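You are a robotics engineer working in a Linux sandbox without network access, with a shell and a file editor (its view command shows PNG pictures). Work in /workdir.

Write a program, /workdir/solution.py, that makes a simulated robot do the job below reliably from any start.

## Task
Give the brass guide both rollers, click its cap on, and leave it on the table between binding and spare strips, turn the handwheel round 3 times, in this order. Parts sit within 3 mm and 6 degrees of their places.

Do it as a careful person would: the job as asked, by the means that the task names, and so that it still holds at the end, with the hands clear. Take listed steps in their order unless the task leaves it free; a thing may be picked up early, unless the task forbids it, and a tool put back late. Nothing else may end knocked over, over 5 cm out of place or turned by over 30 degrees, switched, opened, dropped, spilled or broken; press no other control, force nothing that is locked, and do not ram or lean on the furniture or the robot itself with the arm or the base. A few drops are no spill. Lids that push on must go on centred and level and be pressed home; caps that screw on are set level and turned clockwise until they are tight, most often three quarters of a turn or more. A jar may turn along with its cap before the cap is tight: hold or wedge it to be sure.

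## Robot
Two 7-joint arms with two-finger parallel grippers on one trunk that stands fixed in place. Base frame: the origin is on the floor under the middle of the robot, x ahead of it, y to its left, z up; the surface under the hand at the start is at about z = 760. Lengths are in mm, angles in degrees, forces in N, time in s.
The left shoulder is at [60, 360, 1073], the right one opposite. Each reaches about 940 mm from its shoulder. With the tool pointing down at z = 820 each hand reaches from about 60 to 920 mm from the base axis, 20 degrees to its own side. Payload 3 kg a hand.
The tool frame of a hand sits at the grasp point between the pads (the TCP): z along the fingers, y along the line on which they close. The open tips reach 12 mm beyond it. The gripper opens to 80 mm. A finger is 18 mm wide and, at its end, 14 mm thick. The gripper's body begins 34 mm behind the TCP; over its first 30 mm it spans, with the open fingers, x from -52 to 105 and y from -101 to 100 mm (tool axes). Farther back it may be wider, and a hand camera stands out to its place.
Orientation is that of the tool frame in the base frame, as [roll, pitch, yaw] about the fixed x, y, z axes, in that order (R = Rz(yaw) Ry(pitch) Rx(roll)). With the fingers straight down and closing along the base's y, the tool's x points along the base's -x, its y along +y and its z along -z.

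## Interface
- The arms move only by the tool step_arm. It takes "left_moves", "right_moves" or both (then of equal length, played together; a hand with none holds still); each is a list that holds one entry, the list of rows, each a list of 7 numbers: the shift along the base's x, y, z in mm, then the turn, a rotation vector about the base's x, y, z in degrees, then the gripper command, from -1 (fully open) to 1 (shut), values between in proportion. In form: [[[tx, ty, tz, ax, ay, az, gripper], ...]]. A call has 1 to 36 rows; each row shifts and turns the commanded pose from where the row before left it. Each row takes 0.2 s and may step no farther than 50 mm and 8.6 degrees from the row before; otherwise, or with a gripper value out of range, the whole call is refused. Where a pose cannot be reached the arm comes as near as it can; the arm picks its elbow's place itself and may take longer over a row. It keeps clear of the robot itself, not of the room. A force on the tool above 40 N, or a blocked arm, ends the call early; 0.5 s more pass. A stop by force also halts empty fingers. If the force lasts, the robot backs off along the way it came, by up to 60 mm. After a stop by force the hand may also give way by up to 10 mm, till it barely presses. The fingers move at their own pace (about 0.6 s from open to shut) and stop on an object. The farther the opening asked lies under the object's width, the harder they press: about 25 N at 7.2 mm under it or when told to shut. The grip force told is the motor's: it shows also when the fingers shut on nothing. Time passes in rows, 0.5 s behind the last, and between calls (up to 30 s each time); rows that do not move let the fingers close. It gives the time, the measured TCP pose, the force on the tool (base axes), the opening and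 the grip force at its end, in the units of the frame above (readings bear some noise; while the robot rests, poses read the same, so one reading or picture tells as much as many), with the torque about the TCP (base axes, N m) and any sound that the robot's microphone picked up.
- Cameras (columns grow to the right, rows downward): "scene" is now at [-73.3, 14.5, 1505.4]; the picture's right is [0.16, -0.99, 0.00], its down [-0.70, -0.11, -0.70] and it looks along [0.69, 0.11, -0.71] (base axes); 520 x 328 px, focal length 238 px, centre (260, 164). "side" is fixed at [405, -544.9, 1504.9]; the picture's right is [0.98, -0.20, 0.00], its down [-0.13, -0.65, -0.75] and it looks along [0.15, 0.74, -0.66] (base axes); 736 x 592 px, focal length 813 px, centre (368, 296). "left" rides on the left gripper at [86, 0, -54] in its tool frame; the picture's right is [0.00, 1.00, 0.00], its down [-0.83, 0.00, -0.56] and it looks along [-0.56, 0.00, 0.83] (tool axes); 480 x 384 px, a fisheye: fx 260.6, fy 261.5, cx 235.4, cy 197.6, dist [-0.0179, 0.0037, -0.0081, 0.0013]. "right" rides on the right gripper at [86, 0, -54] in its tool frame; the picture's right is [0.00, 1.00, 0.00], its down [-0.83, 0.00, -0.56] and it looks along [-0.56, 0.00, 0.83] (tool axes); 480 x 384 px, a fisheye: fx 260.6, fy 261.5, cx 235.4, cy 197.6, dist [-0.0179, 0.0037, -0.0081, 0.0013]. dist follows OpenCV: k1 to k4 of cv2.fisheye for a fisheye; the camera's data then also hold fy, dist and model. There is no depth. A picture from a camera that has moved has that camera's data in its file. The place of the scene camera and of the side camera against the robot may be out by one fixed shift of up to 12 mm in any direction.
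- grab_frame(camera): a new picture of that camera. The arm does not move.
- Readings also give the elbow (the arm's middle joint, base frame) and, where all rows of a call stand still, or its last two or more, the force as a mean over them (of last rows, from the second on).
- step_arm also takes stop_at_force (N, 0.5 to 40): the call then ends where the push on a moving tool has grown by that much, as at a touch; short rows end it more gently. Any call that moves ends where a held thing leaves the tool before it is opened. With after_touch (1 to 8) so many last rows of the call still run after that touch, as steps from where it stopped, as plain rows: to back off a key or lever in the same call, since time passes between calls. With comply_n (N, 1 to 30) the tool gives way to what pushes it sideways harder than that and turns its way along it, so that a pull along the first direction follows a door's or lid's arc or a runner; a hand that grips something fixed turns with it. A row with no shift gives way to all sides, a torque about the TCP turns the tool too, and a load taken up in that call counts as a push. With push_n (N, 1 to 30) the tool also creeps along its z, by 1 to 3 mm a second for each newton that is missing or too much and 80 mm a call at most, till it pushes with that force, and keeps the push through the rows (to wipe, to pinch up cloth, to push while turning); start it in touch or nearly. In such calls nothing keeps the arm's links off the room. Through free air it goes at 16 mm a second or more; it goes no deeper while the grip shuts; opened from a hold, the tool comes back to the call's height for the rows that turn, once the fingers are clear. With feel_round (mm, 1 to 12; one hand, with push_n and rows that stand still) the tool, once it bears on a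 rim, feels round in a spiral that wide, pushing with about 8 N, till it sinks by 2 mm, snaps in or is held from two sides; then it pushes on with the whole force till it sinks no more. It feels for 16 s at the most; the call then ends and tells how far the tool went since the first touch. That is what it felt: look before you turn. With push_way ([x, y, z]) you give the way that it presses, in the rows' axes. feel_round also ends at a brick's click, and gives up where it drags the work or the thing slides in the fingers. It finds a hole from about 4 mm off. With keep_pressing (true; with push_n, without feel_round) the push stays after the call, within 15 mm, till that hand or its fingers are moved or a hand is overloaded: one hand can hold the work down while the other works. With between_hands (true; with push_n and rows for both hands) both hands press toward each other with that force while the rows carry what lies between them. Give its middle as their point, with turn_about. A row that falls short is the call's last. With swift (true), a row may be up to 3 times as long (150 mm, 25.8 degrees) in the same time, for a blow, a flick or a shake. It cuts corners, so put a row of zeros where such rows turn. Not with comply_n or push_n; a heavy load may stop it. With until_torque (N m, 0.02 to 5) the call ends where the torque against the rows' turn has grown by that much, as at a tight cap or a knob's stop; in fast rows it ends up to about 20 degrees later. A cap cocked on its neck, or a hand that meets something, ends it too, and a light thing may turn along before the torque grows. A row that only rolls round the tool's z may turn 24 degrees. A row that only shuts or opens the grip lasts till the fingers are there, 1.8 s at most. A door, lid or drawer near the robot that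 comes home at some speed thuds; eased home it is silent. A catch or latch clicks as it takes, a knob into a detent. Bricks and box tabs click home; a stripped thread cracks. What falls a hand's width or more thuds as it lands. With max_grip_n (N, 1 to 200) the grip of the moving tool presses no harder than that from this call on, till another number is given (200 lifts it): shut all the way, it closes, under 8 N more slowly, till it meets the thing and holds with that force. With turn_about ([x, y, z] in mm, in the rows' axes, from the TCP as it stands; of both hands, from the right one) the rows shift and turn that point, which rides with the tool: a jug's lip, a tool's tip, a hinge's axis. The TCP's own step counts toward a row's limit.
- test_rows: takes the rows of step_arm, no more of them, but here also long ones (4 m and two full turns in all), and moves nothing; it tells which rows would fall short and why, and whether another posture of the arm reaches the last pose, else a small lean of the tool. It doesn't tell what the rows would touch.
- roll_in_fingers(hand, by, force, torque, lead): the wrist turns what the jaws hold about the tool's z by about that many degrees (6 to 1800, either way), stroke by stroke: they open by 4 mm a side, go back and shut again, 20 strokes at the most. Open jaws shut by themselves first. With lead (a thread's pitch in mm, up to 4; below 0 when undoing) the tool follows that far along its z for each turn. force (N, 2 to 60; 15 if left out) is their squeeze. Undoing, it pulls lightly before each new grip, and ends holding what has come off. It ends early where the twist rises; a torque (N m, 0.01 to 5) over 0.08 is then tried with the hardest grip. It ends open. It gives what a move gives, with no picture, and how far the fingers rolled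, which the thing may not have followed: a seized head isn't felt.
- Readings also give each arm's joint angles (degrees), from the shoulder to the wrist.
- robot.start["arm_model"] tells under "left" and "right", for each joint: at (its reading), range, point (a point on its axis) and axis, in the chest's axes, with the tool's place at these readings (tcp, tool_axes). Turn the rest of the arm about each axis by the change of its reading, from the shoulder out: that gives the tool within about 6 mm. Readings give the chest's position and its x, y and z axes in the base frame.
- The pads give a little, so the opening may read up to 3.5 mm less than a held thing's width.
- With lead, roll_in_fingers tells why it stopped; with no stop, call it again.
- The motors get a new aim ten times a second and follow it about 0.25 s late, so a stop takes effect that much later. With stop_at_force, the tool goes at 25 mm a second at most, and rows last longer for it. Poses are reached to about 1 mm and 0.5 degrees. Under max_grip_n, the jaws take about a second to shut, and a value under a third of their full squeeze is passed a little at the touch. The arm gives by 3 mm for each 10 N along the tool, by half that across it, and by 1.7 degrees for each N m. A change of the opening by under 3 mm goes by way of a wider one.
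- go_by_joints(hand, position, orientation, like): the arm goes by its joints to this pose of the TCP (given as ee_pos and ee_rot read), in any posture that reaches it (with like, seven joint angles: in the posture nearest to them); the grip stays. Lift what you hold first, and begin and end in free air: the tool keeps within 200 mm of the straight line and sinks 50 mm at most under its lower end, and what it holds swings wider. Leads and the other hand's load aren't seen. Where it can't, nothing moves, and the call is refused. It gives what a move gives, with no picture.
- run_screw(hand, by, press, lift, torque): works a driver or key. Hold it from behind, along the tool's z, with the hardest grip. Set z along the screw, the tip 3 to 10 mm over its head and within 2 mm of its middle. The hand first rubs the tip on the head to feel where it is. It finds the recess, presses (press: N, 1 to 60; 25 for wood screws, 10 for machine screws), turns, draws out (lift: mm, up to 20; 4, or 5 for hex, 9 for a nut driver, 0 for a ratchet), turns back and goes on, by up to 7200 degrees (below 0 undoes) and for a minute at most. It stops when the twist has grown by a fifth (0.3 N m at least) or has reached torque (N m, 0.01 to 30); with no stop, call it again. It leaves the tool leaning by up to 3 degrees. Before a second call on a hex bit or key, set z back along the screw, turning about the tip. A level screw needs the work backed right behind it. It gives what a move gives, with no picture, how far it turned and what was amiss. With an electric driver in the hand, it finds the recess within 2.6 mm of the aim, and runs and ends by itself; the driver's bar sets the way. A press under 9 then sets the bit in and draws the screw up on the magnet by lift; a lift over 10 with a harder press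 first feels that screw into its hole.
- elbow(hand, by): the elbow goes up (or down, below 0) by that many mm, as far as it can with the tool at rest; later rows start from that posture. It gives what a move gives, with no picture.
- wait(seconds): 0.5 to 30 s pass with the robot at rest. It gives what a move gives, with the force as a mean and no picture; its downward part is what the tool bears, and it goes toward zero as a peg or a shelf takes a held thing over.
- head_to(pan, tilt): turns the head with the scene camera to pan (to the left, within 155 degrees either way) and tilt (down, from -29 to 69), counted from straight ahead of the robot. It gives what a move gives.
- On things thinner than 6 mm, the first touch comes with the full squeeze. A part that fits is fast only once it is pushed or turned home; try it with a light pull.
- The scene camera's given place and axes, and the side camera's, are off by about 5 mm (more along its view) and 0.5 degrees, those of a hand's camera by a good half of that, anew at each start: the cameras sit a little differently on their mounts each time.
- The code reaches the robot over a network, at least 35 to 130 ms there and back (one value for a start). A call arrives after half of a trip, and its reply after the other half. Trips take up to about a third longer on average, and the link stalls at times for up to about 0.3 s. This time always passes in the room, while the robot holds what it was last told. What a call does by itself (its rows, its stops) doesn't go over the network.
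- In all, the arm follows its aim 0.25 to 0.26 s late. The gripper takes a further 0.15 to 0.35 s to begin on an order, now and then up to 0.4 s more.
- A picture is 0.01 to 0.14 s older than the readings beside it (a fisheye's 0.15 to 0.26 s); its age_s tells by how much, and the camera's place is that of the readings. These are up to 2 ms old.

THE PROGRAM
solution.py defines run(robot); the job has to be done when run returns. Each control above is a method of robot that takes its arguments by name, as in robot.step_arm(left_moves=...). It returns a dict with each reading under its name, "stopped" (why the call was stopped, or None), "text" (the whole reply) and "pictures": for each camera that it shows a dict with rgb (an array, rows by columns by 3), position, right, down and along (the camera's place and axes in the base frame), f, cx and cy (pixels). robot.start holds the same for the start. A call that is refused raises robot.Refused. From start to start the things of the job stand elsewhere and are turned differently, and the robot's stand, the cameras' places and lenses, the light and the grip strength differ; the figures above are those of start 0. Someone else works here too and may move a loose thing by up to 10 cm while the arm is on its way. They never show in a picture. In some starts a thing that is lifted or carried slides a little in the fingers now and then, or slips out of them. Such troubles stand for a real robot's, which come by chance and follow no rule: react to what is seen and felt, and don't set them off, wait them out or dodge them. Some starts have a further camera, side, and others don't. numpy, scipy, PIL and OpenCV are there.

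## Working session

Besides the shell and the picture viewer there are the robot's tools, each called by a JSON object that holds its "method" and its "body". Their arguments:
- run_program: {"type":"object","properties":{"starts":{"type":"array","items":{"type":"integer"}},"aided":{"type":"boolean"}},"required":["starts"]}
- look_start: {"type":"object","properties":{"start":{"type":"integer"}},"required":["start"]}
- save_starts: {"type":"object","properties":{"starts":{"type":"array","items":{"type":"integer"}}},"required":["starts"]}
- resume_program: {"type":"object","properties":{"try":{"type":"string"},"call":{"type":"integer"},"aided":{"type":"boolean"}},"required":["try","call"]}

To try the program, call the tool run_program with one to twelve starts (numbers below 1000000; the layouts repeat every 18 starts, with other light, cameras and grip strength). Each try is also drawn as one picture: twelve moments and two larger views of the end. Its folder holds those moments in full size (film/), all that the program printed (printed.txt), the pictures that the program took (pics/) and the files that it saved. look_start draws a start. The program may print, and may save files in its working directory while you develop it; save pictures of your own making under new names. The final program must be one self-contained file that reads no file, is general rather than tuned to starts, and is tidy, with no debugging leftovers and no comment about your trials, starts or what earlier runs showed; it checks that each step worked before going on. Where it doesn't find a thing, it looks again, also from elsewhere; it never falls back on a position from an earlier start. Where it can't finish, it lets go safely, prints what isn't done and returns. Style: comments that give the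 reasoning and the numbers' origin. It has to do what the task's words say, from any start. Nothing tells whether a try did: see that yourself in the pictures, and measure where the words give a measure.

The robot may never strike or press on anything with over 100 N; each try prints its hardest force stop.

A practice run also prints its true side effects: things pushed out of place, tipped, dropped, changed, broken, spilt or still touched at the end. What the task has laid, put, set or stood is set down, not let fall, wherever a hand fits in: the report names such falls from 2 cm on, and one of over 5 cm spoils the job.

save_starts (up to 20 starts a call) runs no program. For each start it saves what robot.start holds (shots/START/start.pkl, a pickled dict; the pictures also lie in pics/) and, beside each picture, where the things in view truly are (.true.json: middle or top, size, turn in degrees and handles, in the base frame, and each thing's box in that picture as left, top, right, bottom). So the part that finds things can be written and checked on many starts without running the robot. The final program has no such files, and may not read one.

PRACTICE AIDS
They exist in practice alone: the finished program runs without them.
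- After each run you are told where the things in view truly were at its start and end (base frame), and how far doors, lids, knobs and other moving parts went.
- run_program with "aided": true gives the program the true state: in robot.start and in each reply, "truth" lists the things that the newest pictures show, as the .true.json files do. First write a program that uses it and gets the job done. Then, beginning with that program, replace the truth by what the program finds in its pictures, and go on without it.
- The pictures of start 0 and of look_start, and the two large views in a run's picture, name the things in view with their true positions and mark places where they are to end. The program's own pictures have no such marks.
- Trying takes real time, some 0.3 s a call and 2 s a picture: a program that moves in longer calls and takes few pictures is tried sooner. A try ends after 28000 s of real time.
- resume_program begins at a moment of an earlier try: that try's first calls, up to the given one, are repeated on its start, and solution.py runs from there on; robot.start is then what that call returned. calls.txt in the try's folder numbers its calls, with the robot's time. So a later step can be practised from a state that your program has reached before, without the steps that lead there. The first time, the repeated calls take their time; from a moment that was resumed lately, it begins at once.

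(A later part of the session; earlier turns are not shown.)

{"method": "run_program", "body": {"starts": [126,127,128,129,130,131]}}

```text
start 126: the program ran to its end; ended at 451 s after 253 calls; force stops 0; side effects: none; picture: runs/021_start126/film.png
truly, at the start (base frame, mm): table between binding and spare strips top [856.0, 333.0, 760.0], turned -135.0 degrees; brass guide middle [643.0, 113.0, 777.0], turned -159.0 degrees; guide roller middle [549.0, 57.0, 765.0], turned -114.0 degrees; guide roller middle [497.0, 6.0, 765.0], turned -121.0 degrees; guide cap middle [618.0, -73.0, 768.0], turned -143.0 degrees; handwheel middle [698.0, -16.0, 962.0], turned to 0.0 degrees (shut 0.0, open 360.0); oil can middle [551.0, -254.0, 853.0], turned -35.0 degrees; bobbin winder latch middle [752.0, 1.0, 1020.0], turned to -35.0 degrees (shut -35.0, open 10.0); stitch button middle [758.0, 93.0, 1025.0], slid to -0.0 (shut 0.0, open 3.0); red thread cone middle [760.0, -286.0, 890.0], turned -135.0 degrees; counter reset button middle [740.0, 75.0, 1025.0], slid to -0.0 (shut 0.0, open 3.0); speed dial middle [710.0, 53.0, 1037.0], turned to 0.0 degrees (shut -90.0, open 90.0); needle lamp switch middle [836.0, 129.0, 1015.0], turned to -40.0 degrees (shut -40.0, open 40.0); upper tension knob middle [917.0, 285.0, 1010.0], turned to 0.0 degrees (shut -150.0, open 150.0); bobbin winder spindle middle [771.0, 28.0, 1014.0], turned to 0.0 degrees (shut 0.0, open 360.0); stitch length dial middle [713.0, 86.0, 928.0], turned to -15.0 degrees (shut -105.0, open 105.0)
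truly, at the end (base frame, mm): table between binding and spare strips top [856.0, 333.0, 760.0], turned -135.0 degrees; brass guide middle [857.0, 334.0, 777.0], turned -144.0 degrees; guide roller middle [857.0, 334.0, 769.0], turned -66.0 degrees; guide roller middle [857.0, 334.0, 780.0], turned -46.0 degrees; guide cap middle [857.0, 334.0, 795.0], turned -168.0 degrees; handwheel middle [698.0, -16.0, 962.0], turned to 1094.2 degrees (shut 0.0, open 360.0); speed dial middle [710.0, 53.0, 1037.0], turned to 0.0 degrees (shut -90.0, open 90.0); stitch length dial middle [713.0, 86.0, 928.0], turned to -15.0 degrees (shut -105.0, open 105.0); stitch button middle [758.0, 93.0, 1025.0], slid to -0.0 (shut 0.0, open 3.0); bobbin winder latch middle [752.0, 1.0, 1020.0], turned to -35.0 degrees (shut -35.0, open 10.0); bobbin winder spindle middle [771.0, 28.0, 1014.0], turned to 0.0 degrees (shut 0.0, open 360.0); reverse lever middle [708.0, 87.0, 868.0], turned to -0.0 degrees (shut 0.0, open 25.0); white tailor's chalk middle [600.0, 12.0, 763.0], turned -115.0 degrees; needle lamp switch middle [836.0, 129.0, 1015.0], turned to -40.0 degrees (shut -40.0, open 40.0); marker pen middle [430.0, -122.0, 769.0], turned 169.0 degrees; white bobbin middle [684.0, -90.0, 768.0], turned -135.0 degrees
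truly, parts that move: handwheel turns from 0 (shut) to 360 (open) degrees: 0 at the start, 0 to 1094.2 on the way, 1094.2 at the end; bobbin winder latch turns from -35 (shut) to 10 (open) degrees: -35 at the start, -35 to -35 on the way, -35 at the end; stitch button slides from 0 (shut) to 3 (open) mm: -0 at the start, -0 to -0 on the way, -0 at the end; counter reset button slides from 0 (shut) to 3 (open) mm: -0 at the start, -0 to -0 on the way, -0 at the end; speed dial turns from -90 (shut) to 90 (open) degrees: 0 at the start, 0 to 0 on the way, 0 at the end; needle lamp switch turns from -40 (shut) to 40 (open) degrees: -40 at the start, -40 to -40 on the way, -40 at the end; upper tension knob turns from -150 (shut) to 150 (open) degrees: 0 at the start, 0 to 0 on the way, 0 at the end; bobbin winder spindle turns from 0 (shut) to 360 (open) degrees: 0 at the start, 0 to 0 on the way, 0 at the end
Done.

start 127: the program ran to its end; ended at 475 s after 258 calls; force stops 0; side effects: none; picture: runs/021_start127/film.png
truly, at the start (base frame, mm): table between binding and spare strips top [891.0, 297.0, 760.0], turned -135.0 degrees; brass guide middle [676.0, 72.0, 777.0], turned -140.0 degrees; guide roller middle [604.0, 34.0, 765.0], turned -141.0 degrees; guide roller middle [535.0, -34.0, 765.0], turned -155.0 degrees; guide cap middle [547.0, -94.0, 768.0], turned -147.0 degrees; handwheel middle [734.0, -51.0, 962.0], turned to 0.0 degrees (shut 0.0, open 360.0); red thread cone middle [796.0, -322.0, 890.0], turned -135.0 degrees; bobbin winder latch middle [788.0, -34.0, 1020.0], turned to -35.0 degrees (shut -35.0, open 10.0); oil can middle [587.0, -290.0, 853.0], turned -35.0 degrees; speed dial middle [745.0, 17.0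, 1037.0], turned to 0.0 degrees (shut -90.0, open 90.0); stitch button middle [793.0, 58.0, 1025.0], slid to -0.0 (shut 0.0, open 3.0); counter reset button middle [775.0, 40.0, 1025.0], slid to -0.0 (shut 0.0, open 3.0); bobbin winder spindle middle [807.0, -8.0, 1014.0], turned to 0.0 degrees (shut 0.0, open 360.0); stitch length dial middle [748.0, 51.0, 928.0], turned to -15.0 degrees (shut -105.0, open 105.0); needle lamp switch middle [871.0, 94.0, 1015.0], turned to -40.0 degrees (shut -40.0, open 40.0); empty bobbin middle [694.0, -157.0, 768.0], turned -135.0 degrees
truly, at the end (base frame, mm): table between binding and spare strips top [891.0, 297.0, 760.0], turned -135.0 degrees; brass guide middle [893.0, 299.0, 777.0], turned -125.0 degrees; guide roller middle [894.0, 299.0, 769.0], turned -126.0 degrees; guide roller middle [894.0, 299.0, 780.0], turned -124.0 degrees; guide cap middle [893.0, 299.0, 795.0], turned -136.0 degrees; handwheel middle [734.0, -51.0, 962.0], turned to 1090.0 degrees (shut 0.0, open 360.0); speed dial middle [745.0, 17.0, 1037.0], turned to 0.0 degrees (shut -90.0, open 90.0); counter reset button middle [775.0, 40.0, 1025.0], slid to -0.0 (shut 0.0, open 3.0); stitch length dial middle [748.0, 51.0, 928.0], turned to -15.0 degrees (shut -105.0, open 105.0); stitch button middle [793.0, 58.0, 1025.0], slid to -0.0 (shut 0.0, open 3.0); bobbin winder latch middle [788.0, -34.0, 1020.0], turned to -35.0 degrees (shut -35.0, open 10.0); bobbin winder spindle middle [807.0, -8.0, 1014.0], turned to 0.0 degrees (shut 0.0, open 360.0); reverse lever middle [744.0, 52.0, 868.0], turned to -0.0 degrees (shut 0.0, open 25.0); white tailor's chalk middle [635.0, -24.0, 763.0], turned -115.0 degrees; needle lamp switch middle [871.0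, 94.0, 1015.0], turned to -40.0 degrees (shut -40.0, open 40.0); marker pen middle [466.0, -157.0, 769.0], turned 169.0 degrees
truly, parts that move: handwheel turns from 0 (shut) to 360 (open) degrees: 0 at the start, -0.4 to 1090 on the way, 1090 at the end; bobbin winder latch turns from -35 (shut) to 10 (open) degrees: -35 at the start, -35 to -35 on the way, -35 at the end; speed dial turns from -90 (shut) to 90 (open) degrees: 0 at the start, 0 to 0 on the way, 0 at the end; stitch button slides from 0 (shut) to 3 (open) mm: -0 at the start, -0 to -0 on the way, -0 at the end; counter reset button slides from 0 (shut) to 3 (open) mm: -0 at the start, -0 to -0 on the way, -0 at the end; bobbin winder spindle turns from 0 (shut) to 360 (open) degrees: 0 at the start, 0 to 0 on the way, 0 at the end; stitch length dial turns from -105 (shut) to 105 (open) degrees: -15 at the start, -15 to -15 on the way, -15 at the end; needle lamp switch turns from -40 (shut) to 40 (open) degrees: -40 at the start, -40 to -40 on the way, -40 at the end
Done.

start 128: the program ran to its end; ended at 458 s after 254 calls; force stops 0; side effects: none; picture: runs/021_start128/film.png
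truly, at the start (base frame, mm): table between binding and spare strips top [856.0, 333.0, 760.0], turned -135.0 degrees; brass guide middle [668.0, 153.0, 777.0], turned -57.0 degrees; guide roller middle [546.0, 52.0, 765.0], turned -132.0 degrees; guide roller middle [470.0, -20.0, 765.0], turned -141.0 degrees; guide cap middle [534.0, -58.0, 768.0], turned -21.0 degrees; handwheel middle [698.0, -16.0, 962.0], turned to 0.0 degrees (shut 0.0, open 360.0); bobbin winder latch middle [752.0, 1.0, 1020.0], turned to -35.0 degrees (shut -35.0, open 10.0); speed dial middle [710.0, 53.0, 1037.0], turned to 0.0 degrees (shut -90.0, open 90.0); stitch length dial middle [713.0, 86.0, 928.0], turned to -15.0 degrees (shut -105.0, open 105.0); oil can middle [551.0, -254.0, 853.0], turned -35.0 degrees; bobbin winder spindle middle [771.0, 28.0, 1014.0], turned to 0.0 degrees (shut 0.0, open 360.0); red thread cone middle [760.0, -286.0, 890.0], turned -135.0 degrees; reverse lever middle [708.0, 87.0, 868.0], turned to -0.0 degrees (shut 0.0, open 25.0); needle lamp switch middle [836.0, 129.0, 1015.0], turned to -40.0 degrees (shut -40.0, open 40.0); marker cap middle [423.0, -172.0, 768.0], turned 169.0 degrees; marker pen middle [430.0, -122.0, 769.0], turned 169.0 degrees
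truly, at the end (base frame, mm): table between binding and spare strips top [856.0, 333.0, 760.0], turned -135.0 degrees; brass guide middle [857.0, 333.0, 777.0], turned -59.0 degrees; guide roller middle [857.0, 333.0, 769.0], turned -104.0 degrees; guide roller middle [857.0, 333.0, 780.0], turned -98.0 degrees; guide cap middle [857.0, 333.0, 795.0], turned -8.0 degrees; handwheel middle [698.0, -16.0, 962.0], turned to 1092.2 degrees (shut 0.0, open 360.0); speed dial middle [710.0, 53.0, 1037.0], turned to 0.0 degrees (shut -90.0, open 90.0); stitch length dial middle [713.0, 86.0, 928.0], turned to -15.0 degrees (shut -105.0, open 105.0); stitch button middle [758.0, 93.0, 1025.0], slid to -0.0 (shut 0.0, open 3.0); bobbin winder latch middle [752.0, 1.0, 1020.0], turned to -35.0 degrees (shut -35.0, open 10.0); bobbin winder spindle middle [771.0, 28.0, 1014.0], turned to 0.0 degrees (shut 0.0, open 360.0); reverse lever middle [708.0, 87.0, 868.0], turned to -0.0 degrees (shut 0.0, open 25.0); white tailor's chalk middle [600.0, 12.0, 763.0], turned -115.0 degrees; marker pen middle [430.0, -122.0, 769.0], turned 169.0 degrees; white bobbin middle [684.0, -90.0, 768.0], turned -135.0 degrees; power switch middle [486.0, 59.0, 682.0], turned to 40.0 degrees (shut -40.0, open 40.0)
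truly, parts that move: handwheel turns from 0 (shut) to 360 (open) degrees: 0 at the start, 0 to 1092.2 on the way, 1092.2 at the end; bobbin winder latch turns from -35 (shut) to 10 (open) degrees: -35 at the start, -35 to -35 on the way, -35 at the end; speed dial turns from -90 (shut) to 90 (open) degrees: 0 at the start, 0 to 0 on the way, 0 at the end; stitch length dial turns from -105 (shut) to 105 (open) degrees: -15 at the start, -15 to -15 on the way, -15 at the end; bobbin winder spindle turns from 0 (shut) to 360 (open) degrees: 0 at the start, 0 to 0 on the way, 0 at the end; reverse lever turns from 0 (shut) to 25 (open) degrees: -0 at the start, -0 to -0 on the way, -0 at the end; needle lamp switch turns from -40 (shut) to 40 (open) degrees: -40 at the start, -40 to -40 on the way, -40 at the end; upper tension knob turns from -150 (shut) to 150 (open) degrees: 0 at the start, 0 to 0 on the way, 0 at the end
Done.

start 129: the program ran to its end; ended at 464 s after 259 calls; force stops 0; side effects: none; picture: runs/021_start129/film.png
truly, at the start (base frame, mm): table between binding and spare strips top [820.0, 297.0, 760.0], turned -135.0 degrees; brass guide middle [567.0, 74.0, 777.0], turned -140.0 degrees; guide roller middle [493.0, 0.0, 765.0], turned -143.0 degrees; guide roller middle [447.0, -53.0, 765.0], turned -142.0 degrees; guide cap middle [586.0, -91.0, 768.0], turned -136.0 degrees; handwheel middle [663.0, -51.0, 962.0], turned to 0.0 degrees (shut 0.0, open 360.0); stitch button middle [723.0, 58.0, 1025.0], slid to -0.0 (shut 0.0, open 3.0); speed dial middle [674.0, 17.0, 1037.0], turned to 0.0 degrees (shut -90.0, open 90.0); counter reset button middle [704.0, 40.0, 1025.0], slid to -0.0 (shut 0.0, open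 3.0); needle lamp switch middle [800.0, 94.0, 1015.0], turned to -40.0 degrees (shut -40.0, open 40.0); stitch length dial middle [678.0, 51.0, 928.0], turned to -15.0 degrees (shut -105.0, open 105.0); bobbin winder spindle middle [736.0, -8.0, 1014.0], turned to 0.0 degrees (shut 0.0, open 360.0); bobbin winder latch middle [717.0, -34.0, 1020.0], turned to -35.0 degrees (shut -35.0, open 10.0); reverse lever middle [673.0, 52.0, 868.0], turned to -0.0 degrees (shut 0.0, open 25.0); upper tension knob middle [881.0, 250.0, 1010.0], turned to 0.0 degrees (shut -150.0, open 150.0); thread take-up lever middle [916.0, 260.0, 1001.0], turned to 0.0 degrees (shut -2.0, open 66.0)
truly, at the end (base frame, mm): table between binding and spare strips top [820.0, 297.0, 760.0], turned -135.0 degrees; brass guide middle [822.0, 297.0, 777.0], turned -126.0 degrees; guide roller middle [822.0, 298.0, 769.0], turned -99.0 degrees; guide roller middle [822.0, 297.0, 780.0], turned -127.0 degrees; guide cap middle [822.0, 297.0, 795.0], turned 178.0 degrees; handwheel middle [663.0, -51.0, 962.0], turned to 1094.2 degrees (shut 0.0, open 360.0); speed dial middle [674.0, 17.0, 1037.0], turned to 0.0 degrees (shut -90.0, open 90.0); stitch length dial middle [678.0, 51.0, 928.0], turned to -15.0 degrees (shut -105.0, open 105.0); stitch button middle [723.0, 58.0, 1025.0], slid to -0.0 (shut 0.0, open 3.0); bobbin winder latch middle [717.0, -34.0, 1020.0], turned to -35.0 degrees (shut -35.0, open 10.0); bobbin winder spindle middle [736.0, -8.0, 1014.0], turned to 0.0 degrees (shut 0.0, open 360.0); reverse lever middle [673.0, 52.0, 868.0], turned to -0.0 degrees (shut 0.0, open 25.0); white tailor's chalk middle [565.0, -24.0, 763.0], turned -115.0 degrees; needle lamp switch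 middle [800.0, 94.0, 1015.0], turned to -40.0 degrees (shut -40.0, open 40.0); marker pen middle [395.0, -157.0, 769.0], turned 169.0 degrees; white bobbin middle [649.0, -126.0, 768.0], turned -135.0 degrees
truly, parts that move: handwheel turns from 0 (shut) to 360 (open) degrees: 0 at the start, 0 to 1094.2 on the way, 1094.2 at the end; stitch button slides from 0 (shut) to 3 (open) mm: -0 at the start, -0 to -0 on the way, -0 at the end; speed dial turns from -90 (shut) to 90 (open) degrees: 0 at the start, 0 to 0 on the way, 0 at the end; counter reset button slides from 0 (shut) to 3 (open) mm: -0 at the start, -0 to -0 on the way, -0 at the end; needle lamp switch turns from -40 (shut) to 40 (open) degrees: -40 at the start, -40 to -40 on the way, -40 at the end; stitch length dial turns from -105 (shut) to 105 (open) degrees: -15 at the start, -15 to -15 on the way, -15 at the end; bobbin winder spindle turns from 0 (shut) to 360 (open) degrees: 0 at the start, 0 to 0 on the way, 0 at the end; bobbin winder latch turns from -35 (shut) to 10 (open) degrees: -35 at the start, -35 to -35 on the way, -35 at the end
Done.

start 130: the program ran to its end; ended at 452 s after 258 calls; force stops 0; side effects: none; picture: runs/021_start130/film.png
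truly, at the start (base frame, mm): table between binding and spare strips top [820.0, 297.0, 760.0], turned -135.0 degrees; brass guide middle [582.0, 77.0, 777.0], turned -104.0 degrees; guide roller middle [505.0, 6.0, 765.0], turned -135.0 degrees; guide roller middle [446.0, -66.0, 765.0], turned 16.0 degrees; guide cap middle [522.0, -118.0, 768.0], turned -157.0 degrees; handwheel middle [663.0, -51.0, 962.0], turned to 0.0 degrees (shut 0.0, open 360.0); speed dial middle [674.0, 17.0, 1037.0], turned to 0.0 degrees (shut -90.0, open 90.0); oil can middle [516.0, -290.0, 853.0], turned -35.0 degrees; red thread cone middle [725.0, -322.0, 890.0], turned -135.0 degrees; stitch length dial middle [678.0, 51.0, 928.0], turned to -15.0 degrees (shut -105.0, open 105.0); bobbin winder latch middle [717.0, -34.0, 1020.0], turned to -35.0 degrees (shut -35.0, open 10.0); needle lamp switch middle [800.0, 94.0, 1015.0], turned to -40.0 degrees (shut -40.0, open 40.0); bobbin winder spindle middle [736.0, -8.0, 1014.0], turned to 0.0 degrees (shut 0.0, open 360.0); reverse lever middle [673.0, 52.0, 868.0], turned to -0.0 degrees (shut 0.0, open 25.0); marker cap middle [387.0, -207.0, 768.0], turned 169.0 degrees; empty bobbin middle [624.0, -157.0, 768.0], turned -135.0 degrees
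truly, at the end (base frame, mm): table between binding and spare strips top [820.0, 297.0, 760.0], turned -135.0 degrees; brass guide middle [820.0, 297.0, 777.0], turned -88.0 degrees; guide roller middle [821.0, 297.0, 769.0], turned -104.0 degrees; guide roller middle [820.0, 297.0, 780.0], turned 49.0 degrees; guide cap middle [820.0, 297.0, 795.0], turned -125.0 degrees; handwheel middle [663.0, -51.0, 962.0], turned to 1088.9 degrees (shut 0.0, open 360.0); speed dial middle [674.0, 17.0, 1037.0], turned to 0.0 degrees (shut -90.0, open 90.0); counter reset button middle [704.0, 40.0, 1025.0], slid to -0.0 (shut 0.0, open 3.0); stitch length dial middle [678.0, 51.0, 928.0], turned to -15.0 degrees (shut -105.0, open 105.0); stitch button middle [723.0, 58.0, 1025.0], slid to -0.0 (shut 0.0, open 3.0); bobbin winder latch middle [717.0, -34.0, 1020.0], turned to -35.0 degrees (shut -35.0, open 10.0); bobbin winder spindle middle [736.0, -8.0, 1014.0], turned to 0.0 degrees (shut 0.0, open 360.0); reverse lever middle [673.0, 52.0, 868.0], turned to -0.0 degrees (shut 0.0, open 25.0); white tailor's chalk middle [565.0, -24.0, 763.0], turned -115.0 degrees; needle lamp switch middle [800.0, 94.0, 1015.0], turned to -40.0 degrees (shut -40.0, open 40.0); marker pen middle [395.0, -157.0, 769.0], turned 169.0 degrees
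truly, parts that move: handwheel turns from 0 (shut) to 360 (open) degrees: 0 at the start, 0 to 1089 on the way, 1088.9 at the end; speed dial turns from -90 (shut) to 90 (open) degrees: 0 at the start, 0 to 0 on the way, 0 at the end; stitch length dial turns from -105 (shut) to 105 (open) degrees: -15 at the start, -15 to -15 on the way, -15 at the end; bobbin winder latch turns from -35 (shut) to 10 (open) degrees: -35 at the start, -35 to -35 on the way, -35 at the end; needle lamp switch turns from -40 (shut) to 40 (open) degrees: -40 at the start, -40 to -40 on the way, -40 at the end; bobbin winder spindle turns from 0 (shut) to 360 (open) degrees: 0 at the start, 0 to 0 on the way, 0 at the end; reverse lever turns from 0 (shut) to 25 (open) degrees: -0 at the start, -0 to -0 on the way, -0 at the end; upper tension knob turns from -150 (shut) to 150 (open) degrees: 0 at the start, 0 to 0 on the way, 0 at the end
Done.

start 131: the program ran to its end; ended at 489 s after 277 calls; force stops 0; side effects: none; picture: runs/021_start131/film.png
truly, at the start (base frame, mm): table between binding and spare strips top [820.0, 297.0, 760.0], turned -135.0 degrees; brass guide middle [542.0, 62.0, 777.0], turned -137.0 degrees; guide roller middle [498.0, 13.0, 765.0], turned -138.0 degrees; guide roller middle [544.0, -109.0, 765.0], turned -153.0 degrees; guide cap middle [622.0, -68.0, 768.0], turned -112.0 degrees; handwheel middle [663.0, -51.0, 962.0], turned to 0.0 degrees (shut 0.0, open 360.0); speed dial middle [674.0, 17.0, 1037.0], turned to 0.0 degrees (shut -90.0, open 90.0); counter reset button middle [704.0, 40.0, 1025.0], slid to -0.0 (shut 0.0, open 3.0); stitch button middle [723.0, 58.0, 1025.0], slid to -0.0 (shut 0.0, open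 3.0); red thread cone middle [725.0, -322.0, 890.0], turned -135.0 degrees; oil can middle [516.0, -290.0, 853.0], turned -35.0 degrees; stitch length dial middle [678.0, 51.0, 928.0], turned to -15.0 degrees (shut -105.0, open 105.0); needle lamp switch middle [800.0, 94.0, 1015.0], turned to -40.0 degrees (shut -40.0, open 40.0); empty bobbin middle [624.0, -157.0, 768.0], turned -135.0 degrees; red bobbin middle [653.0, -178.0, 768.0], turned -135.0 degrees; bobbin tray middle [636.0, -170.0, 768.0], turned -129.0 degrees
truly, at the end (base frame, mm): table between binding and spare strips top [820.0, 297.0, 760.0], turned -135.0 degrees; brass guide middle [819.0, 298.0, 777.0], turned -107.0 degrees; guide roller middle [819.0, 298.0, 769.0], turned -78.0 degrees; guide roller middle [819.0, 298.0, 780.0], turned -152.0 degrees; guide cap middle [819.0, 298.0, 795.0], turned 174.0 degrees; handwheel middle [663.0, -51.0, 962.0], turned to 1092.3 degrees (shut 0.0, open 360.0); speed dial middle [674.0, 17.0, 1037.0], turned to 0.0 degrees (shut -90.0, open 90.0); counter reset button middle [704.0, 40.0, 1025.0], slid to -0.0 (shut 0.0, open 3.0); stitch length dial middle [678.0, 51.0, 928.0], turned to -15.0 degrees (shut -105.0, open 105.0); stitch button middle [723.0, 58.0, 1025.0], slid to -0.0 (shut 0.0, open 3.0); bobbin winder latch middle [717.0, -34.0, 1020.0], turned to -35.0 degrees (shut -35.0, open 10.0); bobbin winder spindle middle [736.0, -8.0, 1014.0], turned to 0.0 degrees (shut 0.0, open 360.0); reverse lever middle [673.0, 52.0, 868.0], turned to -0.0 degrees (shut 0.0, open 25.0); white tailor's chalk middle [565.0, -24.0, 763.0], turned -115.0 degrees; marker pen middle [395.0, -157.0, 769.0], turned 169.0 degrees; power switch middle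 [451.0, 23.0, 682.0], turned to 40.0 degrees (shut -40.0, open 40.0)
truly, parts that move: handwheel turns from 0 (shut) to 360 (open) degrees: 0 at the start, 0 to 1092.3 on the way, 1092.3 at the end; speed dial turns from -90 (shut) to 90 (open) degrees: 0 at the start, 0 to 0 on the way, 0 at the end; counter reset button slides from 0 (shut) to 3 (open) mm: -0 at the start, -0 to -0 on the way, -0 at the end; stitch button slides from 0 (shut) to 3 (open) mm: -0 at the start, -0 to -0 on the way, -0 at the end; stitch length dial turns from -105 (shut) to 105 (open) degrees: -15 at the start, -15 to -15 on the way, -15 at the end; needle lamp switch turns from -40 (shut) to 40 (open) degrees: -40 at the start, -40 to -40 on the way, -40 at the end; reverse lever turns from 0 (shut) to 25 (open) degrees: -0 at the start, -0 to -0 on the way, -0 at the end; upper tension knob turns from -150 (shut) to 150 (open) degrees: 0 at the start, 0 to 0 on the way, 0 at the end
Done.
```

```bash
cd /workdir; for s in 126 127 128 129 130 131; do echo == $s; grep -E "SLID|!!|moved \[ *-?[0-9]{2}|follow|elbow" runs/021_start$s/log.txt | cut -c1-220; done; cat runs/021_start131/log.txt | cut -c1-200 | head -120
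```

```text
== 126
  follow stopped in row 2 (left hand): it sank and bears again, or is held from two sides; the commanded pose is now th ['the left tool went since the first touch: [-0.2, -0.1, -1.0]', 'heard: snap'] [643.7 112.5 802.7] 
  elbow [ -2.  35.  25. 120.  16.   9. -59.] [  7.  33.  17. 119.  33.  12. -71.] [ -3.9 -33.7   1.7] [ 0.1 -0.2  0.1] 1.6 None 
[34 t224]  elbow [ 38.  40.  11.  76. -52.  74. -69.] [ 38.  40.  11.  76. -52.  74. -69.] [ 1.  -1.   4.8] [-0.3  0.   0.5] 1.1 None 
== 127
[3 t17]  elbow [ 19.  35.  21. 111. -19.  38. -53.] [ 30.  34.  10. 111.  -9.  36. -59.] [-22.  -24.3   0.2] [ 0.1 -0.1  0.2] 1.7 None 
[6 t31]  elbow [ 60.  36. -21. 110.  20.  38.  87.] [ 50.  34. -11. 111.  10.  36.  93.] [18.1 19.6  6.6] [-0.2  0.2 -0.3] 1.9 None 
  follow stopped in row 2 (left hand): it sank and bears again, or is held from two sides; the commanded pose is now th ['the left tool went since the first touch: [-2.2, -0.5, -22.6]'] [676.1  72.3 778.3] [-1.    0.33  
  follow stopped in row 2 (left hand): it sank and bears again, or is held from two sides; the commanded pose is now th ['the left tool went since the first touch: [-0.5, 0.6, -2.3]', 'heard: snap'] [676.5  73.5 799.9] [
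  elbow [ -3.  42.  27. 111.  -2.  12. -43.] [  2.  41.  23. 110.   8.  12. -50.] [ -4.  -18.6   3.4] [ 0.2 -1.   0.4] 1.5 None 
  elbow [ -3.  38.  26. 117.   9.  10. -53.] [  7.  36.  18. 116.  29.  12. -67.] [-12.3 -30.7   7.6] [ 0.1 -0.6  0.1] 1.3 None 
  elbow [ 59.  53. -25.  62. -48.  73. -75.] [ 50.  51. -10.  61. -60.  77. -72.] [16.4 16.1  6.9] [ 0.5  0.  -0.4] 1.6 None 
== 128
  follow stopped in row 2 (left hand): it sank and bears again, or is held from two sides; the commanded pose is now th ['the left tool went since the first touch: [-2.7, 4.7, -10.4]', 'heard: snap'] [666.1 156.6 800. ] 
[34 t228]  elbow [ 31.  41.  21.  76. -58.  77. -67.] [ 43.  40.   4.  77. -48.  72. -70.] [-23.5 -16.6   5.6] [-0.1  0.3 -0.1] 1.7 None 
== 129
  follow stopped in row 2 (left hand): it sank and bears again, or is held from two sides; the commanded pose is now th ['the left tool went since the first touch: [-0.5, 2.5, -8.1]', 'heard: snap'] [567.5  73.3 801.9] [
[34 t230]  elbow [ 32.  43.  26.  75. -60.  82. -64.] [ 37.  41.  19.  75. -55.  80. -65.] [-10.8  -4.8   3.1] [-0.1  0.   0. ] 1.6 None 
== 130
[6 t29]  !! travel there is no clear way for the arm
[11 t60]  load roller off [ 0.56 -0.46  6.1 ] tilt [-0.43 -0.02  0.  ] s1.00 w 37.8 F [-0.28  0.06 -0.1 ] SLID
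[15 t84]  sight roller0[486.25   8.75]s0.98 moved [41.12 74.  ]
  follow stopped in row 2 (left hand): it sank and bears again, or is held from two sides; the commanded pose is now th ['the left tool went since the first touch: [0.5, -0.3, -2.9]', 'heard: snap'] [581.5  76.7 800. ] [
[34 t221]  elbow [ 34.  42.  24.  75. -58.  82. -64.] [ 43.  40.  10.  76. -50.  77. -67.] [-19.5 -16.2   7.5] [-0.1  0.   0.2] 1.4 None 
== 131
  elbow [ 68.  53. -32.  95.   0.  32.  78.] [ 56.  48. -18.  94. -19.  33.  90.] [34.7 33.  15.4] [ 0.1 -0.2  0.2] 1.5 None 
  follow stopped in row 2 (left hand): it sank and bears again, or is held from two sides; the commanded pose is now th ['the left tool went since the first touch: [0.5, 4.1, -8.2]', 'heard: snap'] [543.4  63.9 802.7] [-
  elbow [-20.  35.  44. 134. -17.   6. -42.] [  5.  27.  28. 131.  43.  10. -88.] [-32.  -80.   26.5] [-0.1 -0.5  0.1] 2.3 None 
  elbow [ 65.  41. -23.  80. -53.  74. -66.] [ 55.  40.  -9.  79. -61.  78. -64.] [26.2 16.9  1.3] [ 0.5 -0.1  0.2] 1.7 None 
[0 t6][1 t8]table [662.62 -50.18 760.  ] 45.05690471186497 18
 travel [ -60. -200.  170.] [135.06 -12.  ] [ 20.   4.  16. 141.   1.  23. -10.]
[2 t13] travel [ 100. -200.  170.] [135.06 -12.  ] [  9.  11.  10. 131.   7.  28. -32.]
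[3 t16] travel [-190. -200.  170.] [135.06 -12.  ] [ 29.   4.  22. 141.  -7.  23.  12.]
[4 t21] travel [ 300. -200.  170.] [155.06 -12.  ] [  1.  26.   4. 108.   5.  35. -25.]
[5 t27] travel [-130. -130.  170.] [185.06 -12.  ] [ 42.  15.   3. 124. -17.  36.  65.]
[6 t32]survey roller0[ 545.99 -109.04]s0.95 roller0[499.86  13.51]s0.90 cap0[616.15 -66.9 ]s1.00 guide0[539.78  60.22]s0.95
 travel [ -70. -160.   62.] [75.06  0.  ] [ 14.  28.  22. 124. -20.  31. -53.]
[7 t39] travel [ -70. -160.   62.] [135.06   0.  ] [ 26.  26.  12. 125. -10.  30.  -0.]
[8 t43] travel [ -70. -160.   62.] [195.06   0.  ] [ 38.  26.   0. 125.  -0.  30.  54.]
[9 t48] travel [ -70. -160.   62.] [240.06   0.  ] [ 48.  26.  -9. 125.   9.  30.  92.]
[10 t52] travel [ -70. -160.   70.] [135.06  30.  ] [31. 38. 10. 98. -9. 74. -0.]
[11 t60] travel [ -70. -160.  150.] [135.06   0.  ] [ 26.  15.  12. 125.  -5.  41.  -3.]
[12 t64]  calib 34 [-1.04  1.83 -5.42 -0.24  0.07  0.09] 3.322565383999999
mount [-1.04  1.83 -5.42 -0.24  0.07  0.09] [661.12 -52.71 760.  ] 45.01107091778415 [-284.68 -284.68  -26.05  -26.05  171.    188.     12.  ]
 travel [ -60. -200.  170.] [135.01 -12.  ] [ 23.   4.  14. 141.   2.  23. -10.]
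[13 t70]survey cap0[621.12 -68.31]s1.00 roller0[ 543.17 -109.94]s0.98 guide0[541.75  61.6 ]s0.95 roller0[497.51  12.07]s0.93
 travel [ -70. -162.   53.] [105.01   0.  ] [ 26.  28.  12. 125. -12.  29. -28.]
[14 t76]  sight roller0[498.04  12.13]s0.98 moved [0.53 0.05]
  sink False [ 0.16  0.47 -1.3 ] z 788.3 [ 0.  -0.4  0.4]
[15 t78]  sight roller0[498.03  11.38]s1.00 moved [-0.01 -0.75]
  sink False [-0.13  0.12 -0.7 ] z 774.3 [-0.1  0.   0.7]
  sink True [ 0.07 -0.08  5.4 ] z 772.4 [ 0.5  0.7 -0.2]
  shut 39.3 [-0.1   0.12  0.33]
[16 t88]  load roller off [ 0.39 -0.17  0.4 ] tilt [-0.18  0.6  -0.  ] s1.00 w 39.3 F [-0.06 -0.18  0.02] 
 travel [  -4. -165.   60.] [135.01   0.  ] [ 25.  27.   6. 124.  -5.  30. -10.]
[17 t92]  load roller off [ 0.21 -0.64  0.03] tilt [ 0.21  0.56 -0.  ] s1.00 w 39.3 F [-0.13  0.33 -0.07] 
  sight guide0[542.33  61.23]s0.92 moved [ 0.58 -0.37]
[18 t94]  load roller off [ 0.1  -0.54  0.14] tilt [ 0.14  0.48 -0.  ] s0.98 w 39.3 F [-0.03 -0.04 -0.22] 
  sight guide0[542.41  61.49]s0.91 moved [0.08 0.27]
  sink True [0.47 0.33 2.  ] z 777.3 [ 0.4 -1.1 -0.8]
[19 t107]  sight guide1[542.12  61.77]s0.93 moved [-0.29  0.28]
 travel [-124.  -43.   53.] [165.01   0.  ] [43. 42.  2. 97. -2. 41. 30.]
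[20 t114]  sight roller0[ 543.43 -110.36]s0.98 moved [ 0.26 -0.42]
  sink False [ 0.17 -0.34  0.8 ] z 790.4 [ 0.6 -0.3 -0.1]
[21 t116]  sight roller0[ 542.95 -109.68]s0.98 moved [-0.47  0.68]
  sink False [0.75 0.58 0.2 ] z 775.2 [0.8 0.8 0.5]
  sink True [0.75 0.18 5.1 ] z 772.1 [-0.5 -0.5 -1. ]
  shut 38.1 [ 0.02 -0.07 -0.23]
[22 t126]  load roller off [-0.67 -0.65 -0.64] tilt [0.66 0.41 0.  ] s1.00 w 38.1 F [ 0.15  0.12 -0.08] 
 travel [  -3. -165.   61.] [135.01   0.  ] [ 25.  27.   6. 123.  -6.  30.  -9.]
[23 t133]  load roller off [-1.12 -0.69 -0.37] tilt [ 0.22  1.06 -0.  ] s0.95 w 38.1 F [ 0.1   0.22 -0.14] 
  sight guide1[542.15  61.39]s1.00 moved [ 0.02 -0.38]
[24 t134]  load roller off [-0.94 -0.43 -0.52] tilt [ 0.17  1.03 -0.  ] s1.00 w 38.1 F [ 0.35 -0.26 -0.16] 
  sight guide1[542.38  61.53]s1.00 moved [0.23 0.14]
  sink True [-0.32 -0.09  2.5 ] z 788.7 [-0.6  0.5  0.1]
[25 t146]  sight guide2[542.78  60.75]s0.97 moved [ 0.41 -0.79]
 travel [-39. -17.  56.] [210.01 -25.  ] [ 69.  50. -32.  96.   0.  33.  78.]
[26 t153]  sight cap0[621.05 -68.81]s0.88 moved [-0.07 -0.5 ]
  sink False [0.55 0.41 0.32] z 798.0 [-0.2 -0.2  0.4]
[27 t155]  sight cap0[620.92 -69.02]s0.88 moved [-0.13 -0.2 ]
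  sink False [ 0.18  1.32 -0.98] z 776.7 [ 0.1 -0.5  0.2]
  sink True [0.08 0.82 5.22] z 774.9 [ 0.8  0.5 -0.1]
  shut 14.8 [ 0.05 -0.13 -0.05]
[28 t166]  load cap off [ 0.09 -0.11 -0.24] tilt [-0.27  4.84  0.11] s1.00 w 14.8 F [-0.14  0.09  0.01] 
  elbow [ 68.  53. -32.  95.   0.  32.  78.] [ 56.  48. -18.  94. -19.  33.  90.] [34.7 33.  15.4] [ 0.1 -0.2  0.2] 1.5 None 
 travel [  -3. -164.   63.] [105.01 -25.  ] [-18.  36.  42. 133. -17.   5. -42.]
[29 t176]  load cap off [ 0.1  -0.9  -0.42] tilt [ 0.95  6.3  -0.47] s1.00 w 14.8 F [0.56 0.18 0.  ] 
  sight guide2[542.54  60.09]s1.00 moved [-0.24 -0.65]
[30 t178]  load cap off [ 0.17 -0.1  -0.53] tilt [-0.26  6.72  0.1 ] s0.96 w 14.8 F [ 0.12 -0.01  0.16] 
  sight guide2[542.65  59.86]s0.97 moved [ 0.11 -0.23]
  sink True [ 0.93  0.55 10.3 ] z 811.2 [ 0.1 -0.2  0.4]
  sink True [ 0.93 -0.15 10.3 ] z 811.2 [-1.2  0.4  1.6]
  follow stopped in row 2 (left hand): it sank and bears again, or is held from two sides; the commanded pose is now th ['the left tool went since the first touch: [0.5, 4.1, -8.2]', 'heard: snap'] [5
[31 t193]  sight guide3[543.8   60.88]s0.94 moved [1.15 1.02]
  elbow [-20.  35.  44. 134. -17.   6. -42.] [  5.  27.  28. 131.  43.  10. -88.] [-32.  -80.   26.5] [-0.1 -0.5  0.1] 2.3 None 
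 travel [ 330. -190.  120.] [165.01 -12.  ] [ 18.  36. -16. 100.  21.  34. -26.]
[32 t199]place [820.15 297.34 760.  ] [ 360. -135.    0.]
 travel [  -3. -163.   65.] [105.01 -12.  ] [ 27.  25.   5. 128.  19.  19. -61.]
[33 t205]  sight guide3[543.74  61.03]s1.00 moved [-0.06  0.15]
  sink False [ 0.86 -0.23 -0.31] z 821.5 [0.2 0.  0. ]
[34 t206]  sight guide3[544.15  60.69]s1.00 moved [ 0.41 -0.34]
  sink False [-0.85  0.31  0.09] z 801.9 [ 0.2  0.7 -0.1]
  sink True [-0.95  0.31  6.09] z 799.9 [0.  0.2 0.4]
  shut 15.0 [ 0.06  0.3  -0.05]
[35 t217]  load guide off [ 0.23 -0.79  1.43] tilt [ 1.11  0.73 -0.24] s0.93 w 15.0 F [-0.03 -0.15 -0.68] 
 travel [  -2. -162.   61.] [105.01 -12.  ] [ 26.  26.   6. 128.  19.  18. -62.]
 travel [ 360. -162.   61.] [135.01 -12.  ] [  7.  49.  -6.  85.  20.  39. -56.]
 travel [ 360. -135.   61.] [135.01 -12.  ] [  8.  52.  -6.  79.  19.  41. -53.]
[36 t231]  load guide off [ 0.42 -0.68  1.72] tilt [ 0.98  0.55 -0.21] s0.89 w 15.0 F [ 0.05 -0.33 -0.76] 
  sink False [0.79 0.22 0.3 ] z 804.1 [0.2 0.  0.1]
  sink True [0.09 0.02 5.2 ] z 801.0 [ 0.3 -0.8  0.2]
[37 t241]  sight guide3[819.2  297.72]s1.00 moved [-0.95  0.39]
 travel [-72.  10. 235.] [45.01 42.  ] [ 47.  40.   4.  76. -46.  75. -68.]
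[38 t255] travel [-72. -30. 235.] [45.01 42.  ] [ 46.  32.   5.  89. -47.  72. -65.]
[39 t257]  mark 0.0
wheel (array([660.34, -53.77, 962.  ]), np.float64(0.0)) 0.0
 travel [ -5.   0. 272.] [45.01 65.  ] [ 50.  39.  -2.  80. -65.  81. -62.]
  shut 75.5 [ 0.   -0.1  -0.04]
  shut 75.5 [ 0.    0.22 -0.1 ]
  shut 75.3 [-4.44  3.43  0.34]
 travel [-72.  10. 235.] [45.01 42.  ] [ 50.  40.   0.  76. -44.  75. -69.]
[40 t327] travel [-72. -30. 235.] [45.01 42.  ] [ 49.  32.   1.  89. -45.  70. -65.]
[41 t329] travel [-60. -10. 260.] [45.01 40.  ] [ 48.  33.   1.  83. -43.  73. -70.]
[42 t333]  mark 15.0
wheel (array([660.68, -54.2 , 962.  ]), np.float64(15.0)) 371.18520904011257
 travel [ -5.   1. 272.] [45.01 65.  ] [ 54.  39.  -7.  79. -62.  79. -63.]
  shut 75.1 [-2.98  1.32 -0.12]
  shut 75.3 [-4.6   3.41  0.7 ]
  shut 75.3 [-3.26  2.33  1.08]
 travel [-72.  10. 235.] [45.01 42.  ] [ 54.  40.  -6.  76. -40.  73. -70.]
[43 t401] travel [-72. -30. 235.] [45.01 42.  ] [ 54.  32.  -6.  89. -42.  69. -66.]
[44 t403] travel [-60. -10. 260.] [45.01 40.  ] [ 54.  34.  -8.  83. -38.  71. -72.]
[45 t406]  mark 13.5
wheel (array([660.63, -54.28, 962.  ]), np.float64(13.5)) 730.8627639001437
 travel [ -5.   1. 272.] [45.01 65.  ] [ 60.  40. -16.  80. -57.  76. -65.]
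  shut 75.4 [-0.03  0.14  0.21]
  shut 75.2 [-0.35  0.05 -0.09]
  shut 75.8 [-3.27  1.54 -0.07]
  elbow [ 65.  41. -23.  80. -53.  74. -66.] [ 55.  40.  -9.  79. -61.  78. -64.] [26.2 16.9  1.3] [ 0.5 -0.1  0.2] 1.7 None 
 travel [-72.  10. 235.] [45.01 42.  ] [ 50.  40.  -1.  76. -43.  74. -69.]
[46 t473] travel [-72. -30. 235.] [45.01 42.  ] [ 50.  32.  -1.  89. -44.  70. -66.]
[47 t476] travel [-60. -10. 260.] [45.01 40.  ] [ 49.  34.  -0.  82. -42.  72. -70.]
[48 t479]  mark 12.5
wheel (array([660.69, -54.1 , 962.  ]), np.float64(12.5)) 1090.7320436949822
 travel [ -60. -200.  300.] [135.01   0.  ] [ 39.  -4.  -2. 125.  -0.  59.  -8.]
```

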